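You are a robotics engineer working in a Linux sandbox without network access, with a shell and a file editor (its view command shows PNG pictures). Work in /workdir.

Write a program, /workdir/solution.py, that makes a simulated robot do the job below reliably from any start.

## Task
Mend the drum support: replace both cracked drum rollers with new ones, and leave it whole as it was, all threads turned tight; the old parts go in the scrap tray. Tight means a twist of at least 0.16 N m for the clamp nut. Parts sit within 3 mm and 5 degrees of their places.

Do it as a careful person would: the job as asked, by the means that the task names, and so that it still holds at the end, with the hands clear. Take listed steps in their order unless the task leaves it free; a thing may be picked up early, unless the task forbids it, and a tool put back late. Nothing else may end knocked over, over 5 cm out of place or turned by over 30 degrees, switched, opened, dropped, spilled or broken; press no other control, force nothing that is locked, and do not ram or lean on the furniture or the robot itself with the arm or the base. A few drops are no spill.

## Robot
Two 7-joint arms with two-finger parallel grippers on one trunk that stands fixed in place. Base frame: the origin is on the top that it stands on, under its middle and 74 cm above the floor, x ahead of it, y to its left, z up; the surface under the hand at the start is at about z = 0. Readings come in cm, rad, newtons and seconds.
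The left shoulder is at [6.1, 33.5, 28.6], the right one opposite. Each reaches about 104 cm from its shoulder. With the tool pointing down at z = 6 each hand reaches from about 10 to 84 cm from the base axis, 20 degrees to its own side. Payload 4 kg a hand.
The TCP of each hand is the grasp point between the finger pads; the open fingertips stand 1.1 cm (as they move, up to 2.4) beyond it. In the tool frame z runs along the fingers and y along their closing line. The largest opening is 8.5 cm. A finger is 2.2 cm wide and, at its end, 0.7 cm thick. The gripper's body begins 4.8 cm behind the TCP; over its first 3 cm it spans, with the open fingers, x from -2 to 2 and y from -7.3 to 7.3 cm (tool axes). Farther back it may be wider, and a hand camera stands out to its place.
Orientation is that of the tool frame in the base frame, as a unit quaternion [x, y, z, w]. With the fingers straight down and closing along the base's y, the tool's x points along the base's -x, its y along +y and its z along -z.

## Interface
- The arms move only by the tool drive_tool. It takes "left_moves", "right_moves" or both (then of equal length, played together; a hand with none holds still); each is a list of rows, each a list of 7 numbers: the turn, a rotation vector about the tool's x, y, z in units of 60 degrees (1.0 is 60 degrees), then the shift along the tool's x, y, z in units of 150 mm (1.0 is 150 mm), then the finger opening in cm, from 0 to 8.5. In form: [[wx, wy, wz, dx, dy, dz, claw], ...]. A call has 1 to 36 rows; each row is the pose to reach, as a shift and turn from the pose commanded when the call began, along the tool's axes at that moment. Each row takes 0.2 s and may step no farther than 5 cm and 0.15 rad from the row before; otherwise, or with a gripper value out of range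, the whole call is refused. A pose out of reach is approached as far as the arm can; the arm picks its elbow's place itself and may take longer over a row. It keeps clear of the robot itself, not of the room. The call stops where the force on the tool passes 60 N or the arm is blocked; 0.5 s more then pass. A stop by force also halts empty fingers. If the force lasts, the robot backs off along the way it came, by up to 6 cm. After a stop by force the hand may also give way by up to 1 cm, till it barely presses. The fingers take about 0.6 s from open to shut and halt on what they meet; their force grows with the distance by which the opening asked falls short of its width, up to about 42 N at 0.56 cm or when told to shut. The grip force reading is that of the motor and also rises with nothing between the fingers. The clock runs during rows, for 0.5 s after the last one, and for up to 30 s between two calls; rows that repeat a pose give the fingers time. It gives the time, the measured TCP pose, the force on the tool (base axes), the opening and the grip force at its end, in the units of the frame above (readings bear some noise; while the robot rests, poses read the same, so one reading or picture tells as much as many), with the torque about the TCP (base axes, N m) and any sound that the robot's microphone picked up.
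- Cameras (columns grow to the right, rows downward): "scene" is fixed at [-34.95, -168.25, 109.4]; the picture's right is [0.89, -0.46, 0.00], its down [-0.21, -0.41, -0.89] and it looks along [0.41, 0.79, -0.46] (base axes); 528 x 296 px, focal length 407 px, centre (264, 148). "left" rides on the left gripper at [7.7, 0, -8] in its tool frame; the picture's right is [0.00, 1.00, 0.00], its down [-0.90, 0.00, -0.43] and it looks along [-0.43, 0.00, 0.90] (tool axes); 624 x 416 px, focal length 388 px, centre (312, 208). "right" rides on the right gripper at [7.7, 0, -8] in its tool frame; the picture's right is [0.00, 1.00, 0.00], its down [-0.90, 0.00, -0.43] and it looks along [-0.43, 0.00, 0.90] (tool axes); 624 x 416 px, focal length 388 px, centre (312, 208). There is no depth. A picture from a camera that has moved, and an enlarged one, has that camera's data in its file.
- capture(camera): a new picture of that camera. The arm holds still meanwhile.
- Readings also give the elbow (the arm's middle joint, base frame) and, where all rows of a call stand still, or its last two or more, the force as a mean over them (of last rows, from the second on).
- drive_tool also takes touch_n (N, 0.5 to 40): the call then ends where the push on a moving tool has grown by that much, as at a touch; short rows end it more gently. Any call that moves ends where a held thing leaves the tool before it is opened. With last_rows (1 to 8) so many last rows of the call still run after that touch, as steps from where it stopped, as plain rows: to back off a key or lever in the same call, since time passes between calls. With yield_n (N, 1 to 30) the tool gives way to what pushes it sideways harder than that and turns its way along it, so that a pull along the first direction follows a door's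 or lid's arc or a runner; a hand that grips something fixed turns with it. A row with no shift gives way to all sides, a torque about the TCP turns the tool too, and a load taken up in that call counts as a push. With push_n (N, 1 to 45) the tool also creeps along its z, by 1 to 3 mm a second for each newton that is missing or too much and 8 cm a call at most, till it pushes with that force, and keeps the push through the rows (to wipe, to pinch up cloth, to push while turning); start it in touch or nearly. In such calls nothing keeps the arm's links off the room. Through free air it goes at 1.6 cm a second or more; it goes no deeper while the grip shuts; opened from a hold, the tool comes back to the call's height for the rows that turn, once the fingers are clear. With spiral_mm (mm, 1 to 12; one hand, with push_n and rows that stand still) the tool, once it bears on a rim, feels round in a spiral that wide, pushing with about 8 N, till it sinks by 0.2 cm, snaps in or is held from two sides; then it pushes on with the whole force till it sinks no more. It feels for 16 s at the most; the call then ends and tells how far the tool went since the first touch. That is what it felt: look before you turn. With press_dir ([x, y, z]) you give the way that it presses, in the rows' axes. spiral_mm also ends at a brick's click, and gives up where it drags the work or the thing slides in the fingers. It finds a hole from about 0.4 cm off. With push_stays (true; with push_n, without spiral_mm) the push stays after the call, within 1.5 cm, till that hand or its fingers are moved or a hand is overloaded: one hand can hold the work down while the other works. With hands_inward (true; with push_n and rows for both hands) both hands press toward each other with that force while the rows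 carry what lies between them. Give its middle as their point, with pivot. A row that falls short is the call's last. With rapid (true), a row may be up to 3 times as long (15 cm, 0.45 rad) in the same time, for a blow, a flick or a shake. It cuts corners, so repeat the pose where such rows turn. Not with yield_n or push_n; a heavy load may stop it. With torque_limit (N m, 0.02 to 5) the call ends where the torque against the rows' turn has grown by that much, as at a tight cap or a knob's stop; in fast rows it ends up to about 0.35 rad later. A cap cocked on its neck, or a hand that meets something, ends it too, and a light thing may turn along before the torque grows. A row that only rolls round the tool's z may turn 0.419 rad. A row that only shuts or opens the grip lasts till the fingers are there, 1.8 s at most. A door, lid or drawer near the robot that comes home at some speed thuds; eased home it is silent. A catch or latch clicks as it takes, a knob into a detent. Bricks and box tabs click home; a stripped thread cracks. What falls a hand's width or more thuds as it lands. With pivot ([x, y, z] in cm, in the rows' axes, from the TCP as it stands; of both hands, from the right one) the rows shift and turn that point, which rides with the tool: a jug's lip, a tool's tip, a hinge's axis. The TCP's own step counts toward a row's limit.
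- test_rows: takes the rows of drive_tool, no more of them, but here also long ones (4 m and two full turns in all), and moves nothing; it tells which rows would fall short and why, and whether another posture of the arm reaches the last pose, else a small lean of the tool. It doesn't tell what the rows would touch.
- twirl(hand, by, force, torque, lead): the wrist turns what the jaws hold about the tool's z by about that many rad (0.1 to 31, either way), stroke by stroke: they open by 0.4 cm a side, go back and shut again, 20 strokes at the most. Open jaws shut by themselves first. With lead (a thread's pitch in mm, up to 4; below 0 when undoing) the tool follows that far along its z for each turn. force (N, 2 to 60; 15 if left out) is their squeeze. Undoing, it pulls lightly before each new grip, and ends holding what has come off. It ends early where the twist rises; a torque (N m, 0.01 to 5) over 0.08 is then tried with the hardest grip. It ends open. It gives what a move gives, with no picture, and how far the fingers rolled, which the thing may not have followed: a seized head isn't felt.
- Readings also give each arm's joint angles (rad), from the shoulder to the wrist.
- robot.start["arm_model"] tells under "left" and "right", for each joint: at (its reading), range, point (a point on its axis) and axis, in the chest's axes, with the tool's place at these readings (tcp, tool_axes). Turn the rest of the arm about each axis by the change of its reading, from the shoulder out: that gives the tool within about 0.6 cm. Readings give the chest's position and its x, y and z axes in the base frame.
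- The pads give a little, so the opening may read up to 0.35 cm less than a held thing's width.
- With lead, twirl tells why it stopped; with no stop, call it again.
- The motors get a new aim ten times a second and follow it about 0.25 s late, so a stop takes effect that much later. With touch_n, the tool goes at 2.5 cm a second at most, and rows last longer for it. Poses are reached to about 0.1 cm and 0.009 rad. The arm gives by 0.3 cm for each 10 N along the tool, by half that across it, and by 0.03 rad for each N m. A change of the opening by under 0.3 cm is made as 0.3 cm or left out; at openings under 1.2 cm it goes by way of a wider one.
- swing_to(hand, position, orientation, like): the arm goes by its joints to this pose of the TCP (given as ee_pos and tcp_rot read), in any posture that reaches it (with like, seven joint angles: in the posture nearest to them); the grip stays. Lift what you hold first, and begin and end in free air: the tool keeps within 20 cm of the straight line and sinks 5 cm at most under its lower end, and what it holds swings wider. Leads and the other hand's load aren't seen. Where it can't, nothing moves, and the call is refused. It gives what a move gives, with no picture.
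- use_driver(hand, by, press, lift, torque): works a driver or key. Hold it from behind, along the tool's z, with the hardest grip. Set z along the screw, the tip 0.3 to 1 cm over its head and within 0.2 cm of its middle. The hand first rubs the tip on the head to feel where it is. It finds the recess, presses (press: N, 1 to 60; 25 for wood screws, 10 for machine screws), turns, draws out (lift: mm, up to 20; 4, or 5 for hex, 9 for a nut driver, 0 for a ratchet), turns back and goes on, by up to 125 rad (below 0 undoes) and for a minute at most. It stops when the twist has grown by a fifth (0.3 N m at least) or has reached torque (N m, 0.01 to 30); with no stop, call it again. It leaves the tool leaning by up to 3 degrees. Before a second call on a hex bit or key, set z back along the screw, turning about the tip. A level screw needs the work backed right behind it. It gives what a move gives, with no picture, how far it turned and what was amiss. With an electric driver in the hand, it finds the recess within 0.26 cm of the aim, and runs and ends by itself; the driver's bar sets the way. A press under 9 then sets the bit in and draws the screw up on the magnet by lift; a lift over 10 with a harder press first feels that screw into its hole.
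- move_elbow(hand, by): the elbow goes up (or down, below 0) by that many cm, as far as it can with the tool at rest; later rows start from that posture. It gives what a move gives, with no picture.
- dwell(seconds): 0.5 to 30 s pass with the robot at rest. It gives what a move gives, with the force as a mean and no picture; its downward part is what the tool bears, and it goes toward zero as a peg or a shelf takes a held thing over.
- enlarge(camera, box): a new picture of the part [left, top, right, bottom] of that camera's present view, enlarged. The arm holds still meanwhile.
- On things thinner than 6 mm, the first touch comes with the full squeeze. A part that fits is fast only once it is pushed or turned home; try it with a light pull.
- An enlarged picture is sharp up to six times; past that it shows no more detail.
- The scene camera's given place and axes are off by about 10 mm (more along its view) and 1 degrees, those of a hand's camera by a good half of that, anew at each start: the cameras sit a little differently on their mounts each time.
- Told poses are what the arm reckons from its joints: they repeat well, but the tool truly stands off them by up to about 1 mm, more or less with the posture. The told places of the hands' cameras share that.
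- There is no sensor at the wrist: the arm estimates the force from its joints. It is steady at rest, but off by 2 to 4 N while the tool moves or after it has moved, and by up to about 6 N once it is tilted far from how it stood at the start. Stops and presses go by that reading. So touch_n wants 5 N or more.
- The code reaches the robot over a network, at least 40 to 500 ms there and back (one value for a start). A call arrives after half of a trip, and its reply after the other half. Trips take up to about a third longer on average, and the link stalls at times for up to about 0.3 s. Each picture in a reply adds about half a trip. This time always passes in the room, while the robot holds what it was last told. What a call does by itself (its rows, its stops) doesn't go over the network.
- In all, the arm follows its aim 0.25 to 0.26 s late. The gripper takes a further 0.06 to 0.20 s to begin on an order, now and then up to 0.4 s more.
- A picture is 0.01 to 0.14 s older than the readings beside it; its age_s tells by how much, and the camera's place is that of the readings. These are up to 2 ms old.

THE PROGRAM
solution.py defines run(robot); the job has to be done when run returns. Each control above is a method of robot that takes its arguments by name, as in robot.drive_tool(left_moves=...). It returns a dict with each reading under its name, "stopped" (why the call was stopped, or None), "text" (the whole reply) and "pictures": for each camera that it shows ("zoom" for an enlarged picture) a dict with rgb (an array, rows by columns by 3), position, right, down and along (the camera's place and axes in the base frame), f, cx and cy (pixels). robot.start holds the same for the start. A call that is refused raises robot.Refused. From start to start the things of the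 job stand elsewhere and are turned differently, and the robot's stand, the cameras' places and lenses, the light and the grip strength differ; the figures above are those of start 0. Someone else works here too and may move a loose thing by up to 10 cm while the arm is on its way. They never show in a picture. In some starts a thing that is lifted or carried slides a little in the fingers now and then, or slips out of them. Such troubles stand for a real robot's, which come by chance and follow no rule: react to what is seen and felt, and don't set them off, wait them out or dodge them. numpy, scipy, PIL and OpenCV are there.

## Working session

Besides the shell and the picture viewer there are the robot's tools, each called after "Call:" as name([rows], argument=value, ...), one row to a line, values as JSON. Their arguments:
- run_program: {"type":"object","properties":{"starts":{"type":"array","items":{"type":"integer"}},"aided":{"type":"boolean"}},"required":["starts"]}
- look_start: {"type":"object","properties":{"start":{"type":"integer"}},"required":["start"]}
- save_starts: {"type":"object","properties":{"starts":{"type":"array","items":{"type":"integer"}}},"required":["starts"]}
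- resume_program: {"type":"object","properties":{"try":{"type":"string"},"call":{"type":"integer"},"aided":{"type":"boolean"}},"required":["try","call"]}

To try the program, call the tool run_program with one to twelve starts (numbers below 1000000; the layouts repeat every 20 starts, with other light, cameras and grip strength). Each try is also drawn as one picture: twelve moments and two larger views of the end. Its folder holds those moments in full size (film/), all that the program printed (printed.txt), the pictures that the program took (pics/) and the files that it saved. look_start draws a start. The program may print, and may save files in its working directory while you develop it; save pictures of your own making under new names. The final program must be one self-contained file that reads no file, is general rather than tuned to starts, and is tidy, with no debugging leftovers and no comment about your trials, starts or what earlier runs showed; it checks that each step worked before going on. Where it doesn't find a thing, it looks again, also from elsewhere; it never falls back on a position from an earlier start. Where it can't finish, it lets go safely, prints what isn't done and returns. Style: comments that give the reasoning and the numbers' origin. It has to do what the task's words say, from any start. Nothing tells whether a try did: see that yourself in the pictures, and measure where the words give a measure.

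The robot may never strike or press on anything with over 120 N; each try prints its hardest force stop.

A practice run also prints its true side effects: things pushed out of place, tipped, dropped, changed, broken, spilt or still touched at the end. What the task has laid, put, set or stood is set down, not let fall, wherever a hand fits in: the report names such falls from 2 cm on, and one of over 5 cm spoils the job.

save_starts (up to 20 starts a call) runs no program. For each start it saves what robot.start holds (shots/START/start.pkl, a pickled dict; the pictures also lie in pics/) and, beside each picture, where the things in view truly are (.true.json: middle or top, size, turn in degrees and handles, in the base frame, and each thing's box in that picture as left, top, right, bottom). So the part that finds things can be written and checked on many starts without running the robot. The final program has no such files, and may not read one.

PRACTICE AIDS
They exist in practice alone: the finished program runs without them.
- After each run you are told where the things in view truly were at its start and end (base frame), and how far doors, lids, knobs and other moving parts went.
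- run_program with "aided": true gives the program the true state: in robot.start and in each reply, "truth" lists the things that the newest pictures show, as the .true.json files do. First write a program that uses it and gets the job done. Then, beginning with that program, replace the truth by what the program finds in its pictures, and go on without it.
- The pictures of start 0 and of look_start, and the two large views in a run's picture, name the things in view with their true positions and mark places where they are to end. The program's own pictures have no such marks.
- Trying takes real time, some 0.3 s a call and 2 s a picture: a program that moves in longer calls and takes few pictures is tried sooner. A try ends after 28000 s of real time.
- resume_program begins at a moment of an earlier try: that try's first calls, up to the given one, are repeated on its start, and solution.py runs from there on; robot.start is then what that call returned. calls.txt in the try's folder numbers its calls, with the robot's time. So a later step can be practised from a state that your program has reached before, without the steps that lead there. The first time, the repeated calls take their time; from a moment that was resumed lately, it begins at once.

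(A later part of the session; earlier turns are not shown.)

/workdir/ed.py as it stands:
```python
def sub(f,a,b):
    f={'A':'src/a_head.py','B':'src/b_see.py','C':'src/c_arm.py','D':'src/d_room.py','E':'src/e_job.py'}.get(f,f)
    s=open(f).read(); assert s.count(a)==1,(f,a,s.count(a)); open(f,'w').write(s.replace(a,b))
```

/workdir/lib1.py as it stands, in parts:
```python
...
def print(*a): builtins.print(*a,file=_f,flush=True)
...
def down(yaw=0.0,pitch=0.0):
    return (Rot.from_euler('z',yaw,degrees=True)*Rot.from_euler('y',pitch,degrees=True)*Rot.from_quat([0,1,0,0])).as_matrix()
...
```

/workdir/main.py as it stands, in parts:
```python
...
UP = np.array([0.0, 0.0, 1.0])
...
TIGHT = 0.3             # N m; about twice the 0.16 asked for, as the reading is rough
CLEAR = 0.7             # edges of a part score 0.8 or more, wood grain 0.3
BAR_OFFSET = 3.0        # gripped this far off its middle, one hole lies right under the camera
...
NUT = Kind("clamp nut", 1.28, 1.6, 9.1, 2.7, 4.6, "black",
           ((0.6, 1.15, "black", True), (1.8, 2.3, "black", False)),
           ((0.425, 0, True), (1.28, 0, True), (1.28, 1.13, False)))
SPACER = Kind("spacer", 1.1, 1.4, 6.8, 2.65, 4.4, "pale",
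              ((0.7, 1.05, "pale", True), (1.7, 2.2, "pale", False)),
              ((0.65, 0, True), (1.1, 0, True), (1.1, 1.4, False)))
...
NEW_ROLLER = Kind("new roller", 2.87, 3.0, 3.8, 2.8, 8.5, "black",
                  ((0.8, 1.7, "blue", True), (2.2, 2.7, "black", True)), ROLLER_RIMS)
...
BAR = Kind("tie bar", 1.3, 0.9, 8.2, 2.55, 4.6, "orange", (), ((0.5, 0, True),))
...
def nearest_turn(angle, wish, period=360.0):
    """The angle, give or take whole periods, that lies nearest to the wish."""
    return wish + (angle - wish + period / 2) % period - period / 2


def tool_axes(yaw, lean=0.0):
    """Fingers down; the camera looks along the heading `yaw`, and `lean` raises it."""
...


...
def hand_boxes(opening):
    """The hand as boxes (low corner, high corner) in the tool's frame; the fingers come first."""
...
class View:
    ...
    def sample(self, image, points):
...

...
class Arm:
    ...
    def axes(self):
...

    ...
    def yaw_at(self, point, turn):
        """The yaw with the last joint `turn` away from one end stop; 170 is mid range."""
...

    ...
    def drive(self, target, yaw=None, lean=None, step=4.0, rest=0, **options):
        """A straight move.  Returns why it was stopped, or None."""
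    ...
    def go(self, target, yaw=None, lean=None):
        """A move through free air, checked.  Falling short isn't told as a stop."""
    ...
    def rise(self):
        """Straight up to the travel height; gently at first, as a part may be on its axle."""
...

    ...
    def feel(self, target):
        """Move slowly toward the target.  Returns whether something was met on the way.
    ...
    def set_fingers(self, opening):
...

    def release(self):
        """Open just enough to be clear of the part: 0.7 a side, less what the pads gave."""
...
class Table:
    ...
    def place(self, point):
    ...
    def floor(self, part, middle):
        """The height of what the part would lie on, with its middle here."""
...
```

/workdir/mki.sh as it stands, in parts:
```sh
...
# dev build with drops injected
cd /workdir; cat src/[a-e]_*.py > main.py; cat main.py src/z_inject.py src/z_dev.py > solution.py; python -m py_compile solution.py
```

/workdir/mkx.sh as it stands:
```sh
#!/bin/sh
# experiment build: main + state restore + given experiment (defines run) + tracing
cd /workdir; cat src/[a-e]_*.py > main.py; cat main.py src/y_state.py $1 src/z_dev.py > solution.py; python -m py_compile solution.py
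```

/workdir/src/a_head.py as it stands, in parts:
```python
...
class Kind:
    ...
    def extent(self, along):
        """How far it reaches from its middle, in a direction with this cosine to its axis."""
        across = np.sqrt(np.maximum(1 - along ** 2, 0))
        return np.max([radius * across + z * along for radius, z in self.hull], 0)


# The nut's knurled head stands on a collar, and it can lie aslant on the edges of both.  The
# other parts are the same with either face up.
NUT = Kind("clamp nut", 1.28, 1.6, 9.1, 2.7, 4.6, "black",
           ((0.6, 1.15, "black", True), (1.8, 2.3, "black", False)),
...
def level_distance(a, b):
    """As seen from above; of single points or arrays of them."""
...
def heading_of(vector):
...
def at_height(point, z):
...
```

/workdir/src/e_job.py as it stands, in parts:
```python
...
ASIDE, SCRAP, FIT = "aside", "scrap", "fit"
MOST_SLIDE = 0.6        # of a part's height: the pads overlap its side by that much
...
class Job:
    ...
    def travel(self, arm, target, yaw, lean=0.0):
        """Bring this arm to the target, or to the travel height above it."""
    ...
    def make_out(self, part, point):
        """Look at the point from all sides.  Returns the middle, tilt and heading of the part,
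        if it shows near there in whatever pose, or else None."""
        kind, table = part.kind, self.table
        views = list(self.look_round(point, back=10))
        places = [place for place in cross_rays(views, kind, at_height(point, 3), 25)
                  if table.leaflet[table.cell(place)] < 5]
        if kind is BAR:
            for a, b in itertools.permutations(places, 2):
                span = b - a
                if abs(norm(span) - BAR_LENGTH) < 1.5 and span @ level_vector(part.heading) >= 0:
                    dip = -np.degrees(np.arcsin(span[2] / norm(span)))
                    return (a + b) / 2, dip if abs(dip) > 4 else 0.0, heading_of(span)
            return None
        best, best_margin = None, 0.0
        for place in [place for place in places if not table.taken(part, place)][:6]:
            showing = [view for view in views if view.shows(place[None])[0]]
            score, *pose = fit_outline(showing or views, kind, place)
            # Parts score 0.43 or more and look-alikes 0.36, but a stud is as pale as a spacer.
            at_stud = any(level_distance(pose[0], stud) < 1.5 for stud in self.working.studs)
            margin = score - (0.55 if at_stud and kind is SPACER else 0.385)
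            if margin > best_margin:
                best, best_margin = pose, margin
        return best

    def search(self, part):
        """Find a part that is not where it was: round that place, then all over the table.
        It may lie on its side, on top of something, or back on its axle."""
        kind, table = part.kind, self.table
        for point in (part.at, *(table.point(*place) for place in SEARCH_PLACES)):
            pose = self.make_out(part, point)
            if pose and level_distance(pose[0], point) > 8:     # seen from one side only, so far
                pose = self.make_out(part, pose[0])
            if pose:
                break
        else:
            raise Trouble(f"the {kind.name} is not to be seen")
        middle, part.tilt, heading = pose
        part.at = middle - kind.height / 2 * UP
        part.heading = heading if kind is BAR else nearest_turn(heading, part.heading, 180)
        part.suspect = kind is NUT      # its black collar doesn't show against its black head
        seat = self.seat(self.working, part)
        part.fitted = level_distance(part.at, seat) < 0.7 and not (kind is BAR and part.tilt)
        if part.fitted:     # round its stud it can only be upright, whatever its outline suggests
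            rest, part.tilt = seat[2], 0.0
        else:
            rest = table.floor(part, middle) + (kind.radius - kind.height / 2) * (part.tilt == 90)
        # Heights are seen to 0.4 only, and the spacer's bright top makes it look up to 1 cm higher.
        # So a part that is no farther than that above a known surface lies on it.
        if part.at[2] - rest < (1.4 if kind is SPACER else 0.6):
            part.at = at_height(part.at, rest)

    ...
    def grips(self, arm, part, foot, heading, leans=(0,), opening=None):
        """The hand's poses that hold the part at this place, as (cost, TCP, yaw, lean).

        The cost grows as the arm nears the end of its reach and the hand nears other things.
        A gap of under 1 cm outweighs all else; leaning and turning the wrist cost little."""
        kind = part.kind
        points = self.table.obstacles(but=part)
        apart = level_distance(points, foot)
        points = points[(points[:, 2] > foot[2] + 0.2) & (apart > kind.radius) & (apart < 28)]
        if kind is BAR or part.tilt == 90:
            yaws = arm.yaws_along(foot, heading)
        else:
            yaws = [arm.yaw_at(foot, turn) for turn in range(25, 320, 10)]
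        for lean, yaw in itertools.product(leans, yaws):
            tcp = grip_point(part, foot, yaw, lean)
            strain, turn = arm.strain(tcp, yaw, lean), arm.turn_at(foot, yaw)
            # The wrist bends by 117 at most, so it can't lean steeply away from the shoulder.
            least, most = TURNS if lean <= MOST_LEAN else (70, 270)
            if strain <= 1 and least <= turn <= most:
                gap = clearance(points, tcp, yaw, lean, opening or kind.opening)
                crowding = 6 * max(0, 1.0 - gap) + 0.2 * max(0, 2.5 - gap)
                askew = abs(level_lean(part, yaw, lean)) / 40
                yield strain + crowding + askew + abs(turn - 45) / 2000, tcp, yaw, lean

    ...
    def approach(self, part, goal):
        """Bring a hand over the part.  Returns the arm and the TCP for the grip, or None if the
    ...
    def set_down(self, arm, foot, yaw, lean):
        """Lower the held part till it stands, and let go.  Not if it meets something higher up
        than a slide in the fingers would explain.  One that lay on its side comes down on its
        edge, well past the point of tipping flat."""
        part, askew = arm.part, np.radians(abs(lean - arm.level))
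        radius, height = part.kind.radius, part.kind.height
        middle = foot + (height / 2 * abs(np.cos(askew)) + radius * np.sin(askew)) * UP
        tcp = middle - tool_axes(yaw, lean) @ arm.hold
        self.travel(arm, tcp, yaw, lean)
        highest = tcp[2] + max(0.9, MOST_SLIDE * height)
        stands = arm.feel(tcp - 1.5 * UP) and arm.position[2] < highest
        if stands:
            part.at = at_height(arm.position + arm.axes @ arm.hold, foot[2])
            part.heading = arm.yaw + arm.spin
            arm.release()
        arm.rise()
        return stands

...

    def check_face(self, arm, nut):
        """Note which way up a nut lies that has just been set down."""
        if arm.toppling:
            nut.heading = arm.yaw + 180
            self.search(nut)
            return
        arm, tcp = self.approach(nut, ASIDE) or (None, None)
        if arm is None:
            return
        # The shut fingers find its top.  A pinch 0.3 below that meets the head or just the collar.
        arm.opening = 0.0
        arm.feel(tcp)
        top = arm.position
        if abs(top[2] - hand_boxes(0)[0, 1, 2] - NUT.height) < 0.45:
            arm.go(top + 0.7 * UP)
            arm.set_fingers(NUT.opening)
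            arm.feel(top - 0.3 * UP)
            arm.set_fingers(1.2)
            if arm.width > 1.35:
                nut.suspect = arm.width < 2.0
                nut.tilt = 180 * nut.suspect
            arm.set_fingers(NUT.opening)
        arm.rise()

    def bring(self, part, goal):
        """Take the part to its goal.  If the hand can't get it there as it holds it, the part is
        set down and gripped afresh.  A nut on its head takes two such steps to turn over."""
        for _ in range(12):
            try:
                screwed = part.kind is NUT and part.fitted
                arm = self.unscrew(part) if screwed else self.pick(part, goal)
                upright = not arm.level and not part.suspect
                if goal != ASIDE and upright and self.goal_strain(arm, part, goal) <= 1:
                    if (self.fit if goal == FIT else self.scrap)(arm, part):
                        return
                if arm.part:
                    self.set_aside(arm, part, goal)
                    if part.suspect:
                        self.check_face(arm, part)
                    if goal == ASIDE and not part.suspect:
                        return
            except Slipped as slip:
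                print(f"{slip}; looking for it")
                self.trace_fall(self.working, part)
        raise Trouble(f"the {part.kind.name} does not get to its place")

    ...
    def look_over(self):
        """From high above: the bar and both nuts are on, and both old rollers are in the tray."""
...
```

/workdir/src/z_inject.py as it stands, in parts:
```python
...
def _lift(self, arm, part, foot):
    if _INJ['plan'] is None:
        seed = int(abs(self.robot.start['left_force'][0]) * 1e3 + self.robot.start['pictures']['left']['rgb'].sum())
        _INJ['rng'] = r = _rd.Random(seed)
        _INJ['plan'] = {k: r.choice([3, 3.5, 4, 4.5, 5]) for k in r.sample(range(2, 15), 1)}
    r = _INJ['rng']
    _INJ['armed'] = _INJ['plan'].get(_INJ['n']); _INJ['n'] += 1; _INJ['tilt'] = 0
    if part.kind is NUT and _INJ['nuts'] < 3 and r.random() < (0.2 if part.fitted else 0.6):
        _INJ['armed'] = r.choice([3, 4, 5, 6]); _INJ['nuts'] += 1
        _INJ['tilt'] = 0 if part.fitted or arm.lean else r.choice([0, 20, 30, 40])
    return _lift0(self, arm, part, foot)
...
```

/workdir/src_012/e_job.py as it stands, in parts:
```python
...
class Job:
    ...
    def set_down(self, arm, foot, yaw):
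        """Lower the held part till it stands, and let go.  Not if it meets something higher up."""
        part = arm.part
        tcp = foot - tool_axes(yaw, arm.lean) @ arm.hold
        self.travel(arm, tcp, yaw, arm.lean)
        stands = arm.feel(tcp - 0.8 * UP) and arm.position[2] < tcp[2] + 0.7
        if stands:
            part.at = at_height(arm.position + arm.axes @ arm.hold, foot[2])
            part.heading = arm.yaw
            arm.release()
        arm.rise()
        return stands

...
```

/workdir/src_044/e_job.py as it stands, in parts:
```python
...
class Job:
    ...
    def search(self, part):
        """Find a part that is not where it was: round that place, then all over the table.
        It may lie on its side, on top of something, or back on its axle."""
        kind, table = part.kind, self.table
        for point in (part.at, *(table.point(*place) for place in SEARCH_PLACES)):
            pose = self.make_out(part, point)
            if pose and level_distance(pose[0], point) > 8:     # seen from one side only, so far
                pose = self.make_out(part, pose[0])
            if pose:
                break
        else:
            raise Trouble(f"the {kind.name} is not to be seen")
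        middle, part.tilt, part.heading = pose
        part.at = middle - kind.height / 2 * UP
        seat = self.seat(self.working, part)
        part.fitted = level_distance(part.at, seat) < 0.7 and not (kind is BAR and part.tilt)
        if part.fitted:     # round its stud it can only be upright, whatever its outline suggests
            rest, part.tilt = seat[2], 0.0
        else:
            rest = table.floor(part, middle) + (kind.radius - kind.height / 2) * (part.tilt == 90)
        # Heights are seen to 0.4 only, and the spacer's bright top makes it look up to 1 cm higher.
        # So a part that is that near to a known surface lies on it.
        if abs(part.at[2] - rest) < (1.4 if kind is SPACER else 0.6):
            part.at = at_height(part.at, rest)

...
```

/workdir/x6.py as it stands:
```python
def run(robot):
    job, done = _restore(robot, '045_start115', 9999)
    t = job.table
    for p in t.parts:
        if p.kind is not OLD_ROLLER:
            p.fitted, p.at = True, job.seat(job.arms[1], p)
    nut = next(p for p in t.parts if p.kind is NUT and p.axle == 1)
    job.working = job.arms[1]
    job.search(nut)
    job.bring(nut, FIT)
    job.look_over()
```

```bash
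cd /workdir && python - <<'E'
from ed import *
sub('A',"CLEAR = 0.7             # edges of a part score 0.8 or more, wood grain 0.3","CLEAR = 0.6             # edges of a part score 0.7 or more, wood grain 0.3")
sub('E','''            # Parts score 0.43 or more and look-alikes 0.36, but a stud is as pale as a spacer.''','''            # Parts score about 0.5 or more, look-alikes under 0.4; a stud is as pale as a spacer.''')
sub('E',"kind is SPACER else 0.385)","kind is SPACER else 0.425)")
sub('E','''        middle, part.tilt, heading = pose
        part.at = middle - kind.height / 2 * UP
        part.heading = heading if kind is BAR else nearest_turn(heading, part.heading, 180)
''','''        middle, part.tilt, part.heading = pose
        part.at = middle - kind.height / 2 * UP
''')
sub('E','''            rest = table.floor(part, middle) + (kind.radius - kind.height / 2) * (part.tilt == 90)
        # Heights are seen to 0.4 only, and the spacer's bright top makes it look up to 1 cm higher.
        # So a part that is no farther than that above a known surface lies on it.
        if part.at[2] - rest < (1.4 if kind is SPACER else 0.6):
''','''            rest = table.floor(part, middle) + kind.stand(part.tilt) - kind.height / 2
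        # Heights are seen to 0.4 only, and a bright top makes a spacer or a roller look up to 1 cm
        # higher.  So a part that is no farther than that above a known surface lies on it.
        if part.at[2] - rest < (0.6 if kind in (NUT, BAR) else 1.4):
''')
sub('A','''        return np.max([radius * across + z * along for radius, z in self.hull], 0)
''','''        return np.max([radius * across + z * along for radius, z in self.hull], 0)

    def stand(self, tilt):
        """The height of its middle over what it rests on at this tilt."""
        return float(self.extent(-np.cos(np.radians(tilt))))
''')
sub('E',"if kind is BAR or part.tilt == 90:","if kind is BAR or part.tilt % 180:")
sub('E','''        part, askew = arm.part, np.radians(abs(lean - arm.level))
        radius, height = part.kind.radius, part.kind.height
        middle = foot + (height / 2 * abs(np.cos(askew)) + radius * np.sin(askew)) * UP
        tcp = middle - tool_axes(yaw, lean) @ arm.hold
        self.travel(arm, tcp, yaw, lean)
        highest = tcp[2] + max(0.9, MOST_SLIDE * height)
''','''        part = arm.part
        tcp = foot + part.kind.stand(lean - arm.level) * UP - tool_axes(yaw, lean) @ arm.hold
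        self.travel(arm, tcp, yaw, lean)
        highest = tcp[2] + max(0.9, MOST_SLIDE * part.kind.height)
''')
s=open('src/e_job.py').read()
i=s.index('    def check_face('); j=s.index('    def bring(')
s=s[:i]+'''    def width_at_top(self, nut):
        """The shut fingers find the nut's top, and a pinch 0.3 below that meets either its head
        or its collar.  Returns the width there, or 0 if the nut doesn't lie flat in its place."""
        arm, tcp = self.approach(nut, ASIDE) or (None, None)
        if arm is None:
            return 0.0
        arm.opening = 0.0
        arm.feel(tcp)
        top, width = arm.position, 0.0
        if abs(top[2] - hand_boxes(0)[0, 1, 2] - NUT.height) < 0.45:
            arm.go(top + 0.7 * UP)
            arm.set_fingers(NUT.opening)
            arm.feel(top - 0.3 * UP)
            arm.set_fingers(1.2)
            width = arm.width
            arm.set_fingers(NUT.opening)
        arm.rise()
        return width

    def check_face(self, arm, nut):
        """Note which way up a nut lies that this arm has just set down."""
        width = 0.0 if arm.toppling else self.width_at_top(nut)
        if width > 2.05:        # between the collar's 1.7 and the head's 2.4 across its flutes
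            nut.suspect = False
        elif width > 1.4:
            nut.tilt = 180.0
        else:
            self.search(nut)

'''+s[j:]
open('src/e_job.py','w').write(s)
sub('src/z_inject.py',"r.choice([0, 20, 30, 40])","r.choice([0, 15, 25, 30])")
sub('src/z_inject.py',"r.sample(range(2, 15), 1)","r.sample(range(2, 15), 2)")
sub('src/z_inject.py',"_INJ['nuts'] < 3","_INJ['nuts'] < 2")
E
./mkx.sh x6.py; awk 'length>100' main.py; grep -n "FOUND clamp nut1@\[37.14" -B12 runs/049_start89/log.txt | grep "#" | tail -3 | cut -c1-100; python -c "
exec(open('/workdir/main.py').read())
for k in (NUT,SPACER,NEW_ROLLER,BAR): print(k.name,[round(k.stand(t),2) for t in (0,26,50,90,98,180)])"
```

```text
715-    #447 V112
716-    #448 drive l  t 1526.0 p [38.93, 14.66, 34.05] F [2.4, -0.4, 0.1] w 8.52 J [0.8, 0.2, 0.4, 1
717-    #449 V113
clamp nut [0.8, 1.09, 1.17, 1.25, 1.35, 0.8]
spacer [0.7, 1.11, 1.29, 1.1, 1.19, 0.7]
new roller [1.5, 2.26, 2.88, 2.8, 2.93, 1.5]
tie bar [0.45, 0.97, 1.29, 1.3, 1.35, 0.45]
```

```bash
cd /workdir && sed -i "s/045_start115/049_start89/" x6.py && ./mkx.sh x6.py && python - <<'E'
s=open('/workdir/x6.py').read().replace("    job.working = job.arms[1]\n","    job.working = job.arms[1]; nut.at = np.array([37.0, 5.0, 0.0]); nut.fitted = False\n")
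open('/workdir/x6.py','w').write(s)
E
./mkx.sh x6.py; cat x6.py
```

```text
def run(robot):
    job, done = _restore(robot, '049_start89', 9999)
    t = job.table
    for p in t.parts:
        if p.kind is not OLD_ROLLER:
            p.fitted, p.at = True, job.seat(job.arms[1], p)
    nut = next(p for p in t.parts if p.kind is NUT and p.axle == 1)
    job.working = job.arms[1]; nut.at = np.array([37.0, 5.0, 0.0]); nut.fitted = False
    job.search(nut)
    job.bring(nut, FIT)
    job.look_over()
```

Call:
resume_program(try="049_start89", call=449, aided=true)

```text
start 89: the program ran to its end; ended at 1856 s after 63 calls; force stops 0; side effects: none; picture: runs/050_start89/film.png
truly, at the start (base frame, cm): tie bar middle [55.0, -5.0, 8.6], turned -90.0 degrees; drum roller middle [58.8, 21.2, 1.5], turned -152.0 degrees; axle spacer middle [55.0, 5.0, 7.5], turned -90.0 degrees; drum roller middle [41.9, 22.3, 1.5], turned -71.0 degrees; axle spacer middle [55.0, -15.0, 7.5], turned -90.0 degrees; clamp nut middle [55.0, 5.0, 9.9], turned -90.0 degrees; clamp nut middle [55.0, -15.0, 9.9], turned -90.0 degrees; cracked drum roller middle [55.0, 5.0, 5.3], turned -90.0 degrees; cracked drum roller middle [55.0, -15.0, 5.3], turned -90.0 degrees; scrap top [55.0, -34.0, 0.4], turned -90.0 degrees; scrap tray middle [55.0, -34.0, 1.5], turned -90.0 degrees
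truly, at the end (base frame, cm): tie bar middle [55.1, -5.0, 8.6], turned -90.0 degrees; drum roller middle [55.0, -14.9, 5.3], turned 177.0 degrees; axle spacer middle [55.1, 5.0, 7.5], turned -120.0 degrees; drum roller middle [55.0, 5.1, 5.3], turned -84.0 degrees; axle spacer middle [55.0, -15.0, 7.5], turned -92.0 degrees; clamp nut middle [55.0, 5.0, 9.9], turned 166.0 degrees; clamp nut middle [55.0, -15.0, 9.9], turned -91.0 degrees; cracked drum roller middle [50.9, -34.0, 1.9], turned -108.0 degrees; cracked drum roller middle [59.1, -34.0, 1.9], turned -89.0 degrees; scrap top [55.1, -34.0, 0.4], turned -90.0 degrees; scrap tray middle [55.1, -34.0, 1.5], turned -90.0 degrees
```

```bash
cd /workdir; grep "FOUND\|FACE\|plan_pick\|set_down\|lies_ready\|sight\|RAISED\|shows_seated\|> bring\|slip_over" runs/050_start89/log.txt | cut -c1-150
```

```text
FOUND clamp nut1@[37.05, 5.02, 0.37] fitted False tilt 50 head 70 TRUE [37.0, 5.1, 1.1]t50y137.0
> bring  clamp nut1@[37.05, 5.02, 0.37] fit
  = plan_pick  clamp nut1@[37.05, 5.02, 0.37] fit -> (left,[37.4, 5.97, 2.78],70.00,32)
  = set_down  left [36.92, 4.96, 0.0] 82.20 -> True
  = plan_pick  clamp nut1@[36.94, 4.92, 0.0] aside -> (right,[36.94, 4.92, 2.7],6.25,0)
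  = sight  V6 clamp nut1@[37.01, 4.84, 0.0] 13 -> True
 FACE clamp nut1@[37.01, 4.84, 0.0] suspect False tilt 0.0 head 82.46
  = plan_pick  clamp nut1@[37.01, 4.84, 0.0] fit -> (left,[37.01, 4.84, 2.7],2.17,0)
  = sight  V7 clamp nut1@[36.89, 4.74, 0.0] 13 -> True
  = lies_ready  left clamp nut1@[36.89, 4.74, 0.0] [36.89, 4.74, 2.7] -> True
  = slip_over  left [54.95, 4.95, 12.53] 14.68 -> True
  = shows_seated  left clamp nut1@[54.92, 4.95, 9.1] -> True
```

```bash
cd /workdir && cp x6.py x7.py && python - <<'E'
s=open('x7.py').read().replace("    job.look_over()\n",'''    for axle in (1, 0):
        arm = job.arms[axle]; stud = arm.studs[axle]; arm.opening = 4.6
        job.travel(arm, stud, arm.yaw_at(stud, 170))
        arm.feel(at_height(stud, NUT.seat + NUT.grip + 0.1)); arm.set_fingers(0.0); arm.set_fingers(0.0)
        out = []
        for k in range(9):
            if k: arm.drive(arm.aim, arm.yaw - 0.6 * k, rest=3)
            m = arm.reply[arm.side + '_moment'][2]
            t = min((t for t in robot.capture(camera=arm.side)['truth'] if 'nut' in t['name']), key=lambda t: level_distance(np.array(t['centre']), stud))
            out.append((round(heading_of(arm.axes[:, 1]), 1), m, t['yaw']))
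        print(arm.side, '(hand yaw, twist, true nut yaw)', out)
        arm.release(); arm.rise()
''')
open('x7.py','w').write(s)
E
./mkx.sh x7.py
```

```text
(no output)
```

Call:
resume_program(try="049_start89", call=449, aided=true)

```text
start 89: the program ran to its end; ended at 1900 s after 107 calls; force stops 0; side effects: none; picture: runs/051_start89/film.png
truly, at the start (base frame, cm): tie bar middle [55.0, -5.0, 8.6], turned -90.0 degrees; drum roller middle [58.8, 21.2, 1.5], turned -152.0 degrees; axle spacer middle [55.0, 5.0, 7.5], turned -90.0 degrees; drum roller middle [41.9, 22.3, 1.5], turned -71.0 degrees; axle spacer middle [55.0, -15.0, 7.5], turned -90.0 degrees; clamp nut middle [55.0, 5.0, 9.9], turned -90.0 degrees; clamp nut middle [55.0, -15.0, 9.9], turned -90.0 degrees; cracked drum roller middle [55.0, 5.0, 5.3], turned -90.0 degrees; cracked drum roller middle [55.0, -15.0, 5.3], turned -90.0 degrees; scrap top [55.0, -34.0, 0.4], turned -90.0 degrees; scrap tray middle [55.0, -34.0, 1.5], turned -90.0 degrees
truly, at the end (base frame, cm): tie bar middle [55.1, -5.0, 8.6], turned -90.0 degrees; drum roller middle [55.0, -14.9, 5.3], turned 177.0 degrees; axle spacer middle [55.1, 5.0, 7.5], turned -120.0 degrees; drum roller middle [55.0, 5.1, 5.3], turned -84.0 degrees; axle spacer middle [55.0, -15.0, 7.5], turned -92.0 degrees; clamp nut middle [55.0, 5.0, 9.9], turned 164.0 degrees; clamp nut middle [55.0, -15.0, 9.9], turned -92.0 degrees; cracked drum roller middle [50.9, -34.0, 1.9], turned -108.0 degrees; cracked drum roller middle [59.1, -34.0, 1.9], turned -89.0 degrees; scrap top [55.1, -34.0, 0.4], turned -90.0 degrees; scrap tray middle [55.1, -34.0, 1.5], turned -90.0 degrees; leaflet middle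 [81.7, -3.6, 13.3], turned -94.0 degrees
left (hand yaw, twist, true nut yaw) [(-130.2, 0.1, 165.0), (-130.2, 0.26, 165.0), (-131.3, 0.35, 164.0), (-132.7, 0.89, 164.0), (-135.0, 0.71, 164.0), (-138.3, 0.7, 164.0), (-142.1, 0.67, 164.0), (-146.3, 0.56, 164.0), (-151.3, 0.29, 164.0)]
right (hand yaw, twist, true nut yaw) [(-59.5, -0.17, -91.0), (-59.7, -0.24, -91.0), (-60.8, -0.16, -91.0), (-62.9, -0.21, -91.0), (-65.3, -0.05, -91.0), (-68.0, -0.03, -91.0), (-71.0, 0.45, -92.0), (-74.9, 0.62, -92.0), (-79.6, 0.52, -92.0)]
```

```bash
cd /workdir && cat mki.sh mk.sh && cat src/z_inject.py && wc -l src/*.py
```

```text
#!/bin/sh
# dev build with drops injected
cd /workdir; cat src/[a-e]_*.py > main.py; cat main.py src/z_inject.py src/z_dev.py > solution.py; python -m py_compile solution.py
#!/bin/sh
cd /workdir; cat src/[a-e]_*.py > main.py
if [ "$1" = final ]; then cp main.py solution.py; else cat main.py src/z_dev.py > solution.py; fi
python -m py_compile solution.py && wc -l main.py

# ======================= development only: let parts fall, to exercise the recovery
import random as _rd
_INJ = dict(n=0, nuts=0, plan=None, armed=False)
_lift0, _drive0 = Job.lift, Arm.drive
def _lift(self, arm, part, foot):
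    if _INJ['plan'] is None:
        seed = int(abs(self.robot.start['left_force'][0]) * 1e3 + self.robot.start['pictures']['left']['rgb'].sum())
        _INJ['rng'] = r = _rd.Random(seed)
        _INJ['plan'] = {k: r.choice([3, 3.5, 4, 4.5, 5]) for k in r.sample(range(2, 15), 2)}
    r = _INJ['rng']
    _INJ['armed'] = _INJ['plan'].get(_INJ['n']); _INJ['n'] += 1; _INJ['tilt'] = 0
    if part.kind is NUT and _INJ['nuts'] < 2 and r.random() < (0.2 if part.fitted else 0.6):
        _INJ['armed'] = r.choice([3, 4, 5, 6]); _INJ['nuts'] += 1
        _INJ['tilt'] = 0 if part.fitted or arm.lean else r.choice([0, 15, 25, 30])
    return _lift0(self, arm, part, foot)
def _drive(self, target, *a, **k):
    h = _INJ['armed']
    if h and self.part:
        _INJ['armed'] = False
        print('inject', self.part.kind.name, self.part.axle, 'from z', round(self.aim[2], 1), 'at', h, _INJ['tilt'])
        _log('INJECT', self.part.kind.name, h, _INJ['tilt'])
        if _INJ['tilt']:
            lean = self.lean
            _drive0(self, self.aim + 2 * UP, step=1.0); _drive0(self, self.aim + (h - 2) * UP, lean=_INJ['tilt']); h = 0
        w = min(self.width + 0.9, 8.5); n = int(h / 0.9)
        rows = [[0, 0, 0, *(self.aim_axes.T @ (UP * 0.9 * (i + 1)) / 15), 0.0 if i < n else w] for i in range(n + 3)]
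        self.reply = self.robot.drive_tool(**{self.side + '_moves': np.array(rows).tolist()})
        self.adopt_pose(); self.opening = 0.0
        return _drive0(self, self.aim, lean=0.0 if _INJ['tilt'] else None, rest=3)
    return _drive0(self, target, *a, **k)
Job.lift, Arm.drive = _lift, _drive
  168 src/a_head.py
  247 src/b_see.py
  197 src/c_arm.py
  146 src/d_room.py
  748 src/e_job.py
   30 src/y_state.py
   75 src/z_dev.py
   32 src/z_inject.py
   10 src/z_peek.py
 1653 total
```

```bash
cd /workdir && ./mki.sh && awk 'length>100' main.py | head; cat src/a_head.py
```

```text
"""Replace both rollers of the drum support.

Each axle carries, from the top: clamp nut, tie bar, spacer, roller, thrust washer.  The nuts,
the bar and the spacers are laid on bare spots of the table, the cracked rollers go into the
scrap tray, and the stack is built up again on the new rollers.  The washers stay on their axles;
one that clings to an old roller is stripped off before that roller leaves its stud.

Lengths are in cm and angles in degrees.  Heights count from the table.  The support's own frame
has u along the bar (to the robot's left) and n across it (away from the robot).  Only the shapes
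of the parts and of the hand are built in; every place comes from the pictures and from touch.
"""
import itertools
from contextlib import suppress
from dataclasses import dataclass, replace

import cv2
import numpy as np
from scipy import ndimage
from scipy.optimize import least_squares
from scipy.spatial.transform import Rotation

UP = np.array([0.0, 0.0, 1.0])
CIRCLE = np.array([(np.cos(a), np.sin(a), 0.0) for a in np.arange(64) * np.pi / 32])

# The dimensions of the support and of what goes with it, as measured on the things themselves.
AXLE_U = (-10.0, 10.0)
TIP_Z = 11.05           # top of the M8 studs
PITCH = 1.25            # mm, M8
THREAD_START = 9.9      # a loose nut's foot rests here, 6.4 turns above the bar
PLATE_Z = 2.3
PLATE = [(-15, -4.5), (15, -4.5), (15, 4.5), (4, 9.4), (-4, 9.4), (-15, 4.5)]
BATTENS = [[(s * 11.5, -7.1), (s * 15, -7.1), (s * 15, 7.1), (s * 11.5, 7.1)] for s in (-1, 1)]
PULLEY_N, PULLEY_RADIUS, PULLEY_Z = 6.2, 2.2, 6.0
BAR_LENGTH = 23.2
TRAY_SIZE = (19.0, 13.0, 3.0)
TRAY_FLOOR = 0.4
LEAFLET_SLOPE, LEAFLET_Z = 2.0, 26.5    # it leans back behind the support

# The robot's dimensions, from its description and its arm model.
CAMERA_AT = np.array([7.7, 0.0, -8.05])
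CAMERA_AXES = np.array([[0, 1, 0], [-0.9027, 0, -0.4302], [-0.4302, 0, 0.9027]]).T
FOCAL, PICTURE = 388.0, np.array([624.0, 416.0])
SHOULDERS = np.array([(6.1, -33.5, 28.6), (6.1, 33.5, 28.6)])     # each on a column
WRIST = 31.0            # from the wrist's centre to the TCP
TURNS = (10, 330)       # the last joint's range, a little short of its end stops
REACH = (27.6, 72.4)    # shoulder to wrist, a little short of the folded and the stretched arm

TRAVEL_Z = 16.0         # a held part hangs 2.8 below the TCP, 4.6 after a slide: above the studs
SURVEY_Z = 34.0         # the fingers clear the leaflet
TOUCH = 6.0             # N; the force reading wanders by up to 4 N while the arm moves
TIGHT = 0.3             # N m; about twice the 0.16 asked for, as the reading is rough
CLEAR = 0.6             # edges of a part score 0.7 or more, wood grain 0.3
BAR_OFFSET = 3.0        # gripped this far off its middle, one hole lies right under the camera


@dataclass(frozen=True)
class Kind:
    """The shape and looks of a part, and how it is gripped."""
    name: str
    radius: float       # half of the width between the fingers
    height: float
    seat: float         # height of its foot on the axle
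    grip: float         # TCP above its foot: the fingertips then end just above the foot
    opening: float      # of the fingers on the way to it
    side: str           # the colour of its side
    bands: tuple        # (inner radius, outer radius, colour, present) as seen from above
    rims: tuple         # its sharp circles: (radius, depth below its top, whether all of it shows)
    hull: tuple         # the circles that bound it: (radius, height above its middle)
    tilts: tuple = (90,)    # at which it can come to rest, other than flat

    def extent(self, along):
        """How far it reaches from its middle, in a direction with this cosine to its axis."""
        across = np.sqrt(np.maximum(1 - along ** 2, 0))
        return np.max([radius * across + z * along for radius, z in self.hull], 0)

    def stand(self, tilt):
        """The height of its middle over what it rests on at this tilt."""
        return float(self.extent(-np.cos(np.radians(tilt))))


# The nut's knurled head stands on a collar, and it can lie aslant on the edges of both.  The
# other parts are the same with either face up.
NUT = Kind("clamp nut", 1.28, 1.6, 9.1, 2.7, 4.6, "black",
           ((0.6, 1.15, "black", True), (1.8, 2.3, "black", False)),
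           ((0.425, 0, True), (1.28, 0, True), (1.28, 1.13, False)),
           ((1.25, 0.8), (1.25, -0.33), (0.85, -0.8)), (50, 90))
SPACER = Kind("spacer", 1.1, 1.4, 6.8, 2.65, 4.4, "pale",
              ((0.7, 1.05, "pale", True), (1.7, 2.2, "pale", False)),
              ((0.65, 0, True), (1.1, 0, True), (1.1, 1.4, False)), ((1.1, 0.7), (1.1, -0.7)))
NEW_ROLLER = Kind("new roller", 2.87, 3.0, 3.8, 2.8, 8.5, "black",
                  ((0.8, 1.7, "blue", True), (2.2, 2.7, "black", True)),
                  ((0.66, 0, True), (1.2, 0, True), (1.95, 0.3, True)),
                  ((1.2, 1.5), (2.8, 1.15), (2.8, -1.15), (1.2, -1.5)))
OLD_ROLLER = replace(NEW_ROLLER, name="cracked roller", side="brown",
                     bands=((0.8, 1.7, "amber", True), (2.2, 2.7, "amber", False)))
BAR = Kind("tie bar", 1.3, 0.9, 8.2, 2.55, 4.6, "orange", (), ((0.5, 0, True),),
           ((1.3, 0.45), (1.3, -0.45)))
# A stud with its nut on: the flat tip, where it leaves the nut, and the nut's top.
STUD_RIMS = ((0.32, 0, True), (0.4, 0.35, False), (1.25, 0.35, True))


class Trouble(Exception):
    """A step did not work out."""


class Stuck(Trouble):
    """A hand fell short of where it was sent."""


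class Slipped(Trouble):
    """The part is not between the fingers any more."""


def norm(vector):
    return float(np.linalg.norm(vector))


def level_distance(a, b):
    """As seen from above; of single points or arrays of them."""
    return np.linalg.norm((a - b)[..., :2], axis=-1)


def level_vector(heading):
    return np.array([np.cos(np.radians(heading)), np.sin(np.radians(heading)), 0.0])


def heading_of(vector):
    return float(np.degrees(np.arctan2(vector[1], vector[0])))


def at_height(point, z):
    return np.array([point[0], point[1], z], float)


def nearest_turn(angle, wish, period=360.0):
    """The angle, give or take whole periods, that lies nearest to the wish."""
    return wish + (angle - wish + period / 2) % period - period / 2


def tool_axes(yaw, lean=0.0):
    """Fingers down; the camera looks along the heading `yaw`, and `lean` raises it."""
    return Rotation.from_euler("ZY", [yaw, 180 + lean], degrees=True).as_matrix()


def level_grid(centre, span, step):
    """Points on a level square about the centre."""
    ticks = np.arange(-round(span / step), round(span / step) + 1) * step
    x, y = np.meshgrid(ticks, ticks, indexing="ij")
    return np.stack([x, y, np.zeros_like(x)], -1) + centre


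def hand_boxes(opening):
    """The hand as boxes (low corner, high corner) in the tool's frame; the fingers come first."""
    half = opening / 2
    # The fingers swing forward as they shut: their tips stand 1.1 to 2.4 beyond the TCP.
    tip = np.interp(opening, [2.6, 4.5, 5.8, 8.5], [2.4, 2.2, 1.97, 1.1])
    side = max(half + 3.2, 6.3)
    return np.array([
        [(-1.1, half, tip - 4), (1.1, half + 1.1, tip)],
        [(-1.1, -half - 1.1, tip - 4), (1.1, -half, tip)],
        [(-1.8, half, -9.5), (1.8, side, tip - 3.8)],           # linkages
        [(-1.8, -side, -9.5), (1.8, -half, tip - 3.8)],
        [(-2, -4, -10), (2, 4, -4.8)],                          # palm
        [(-5.7, -1.7, -12.5), (10.3, 1.7, -8)],                 # camera and its mount
        [(3, -4.7, -17), (8, 4.7, -14)],                        # housing at the wrist
        [(-3.8, -3.8, -WRIST), (3.8, 3.8, -10)]])
```

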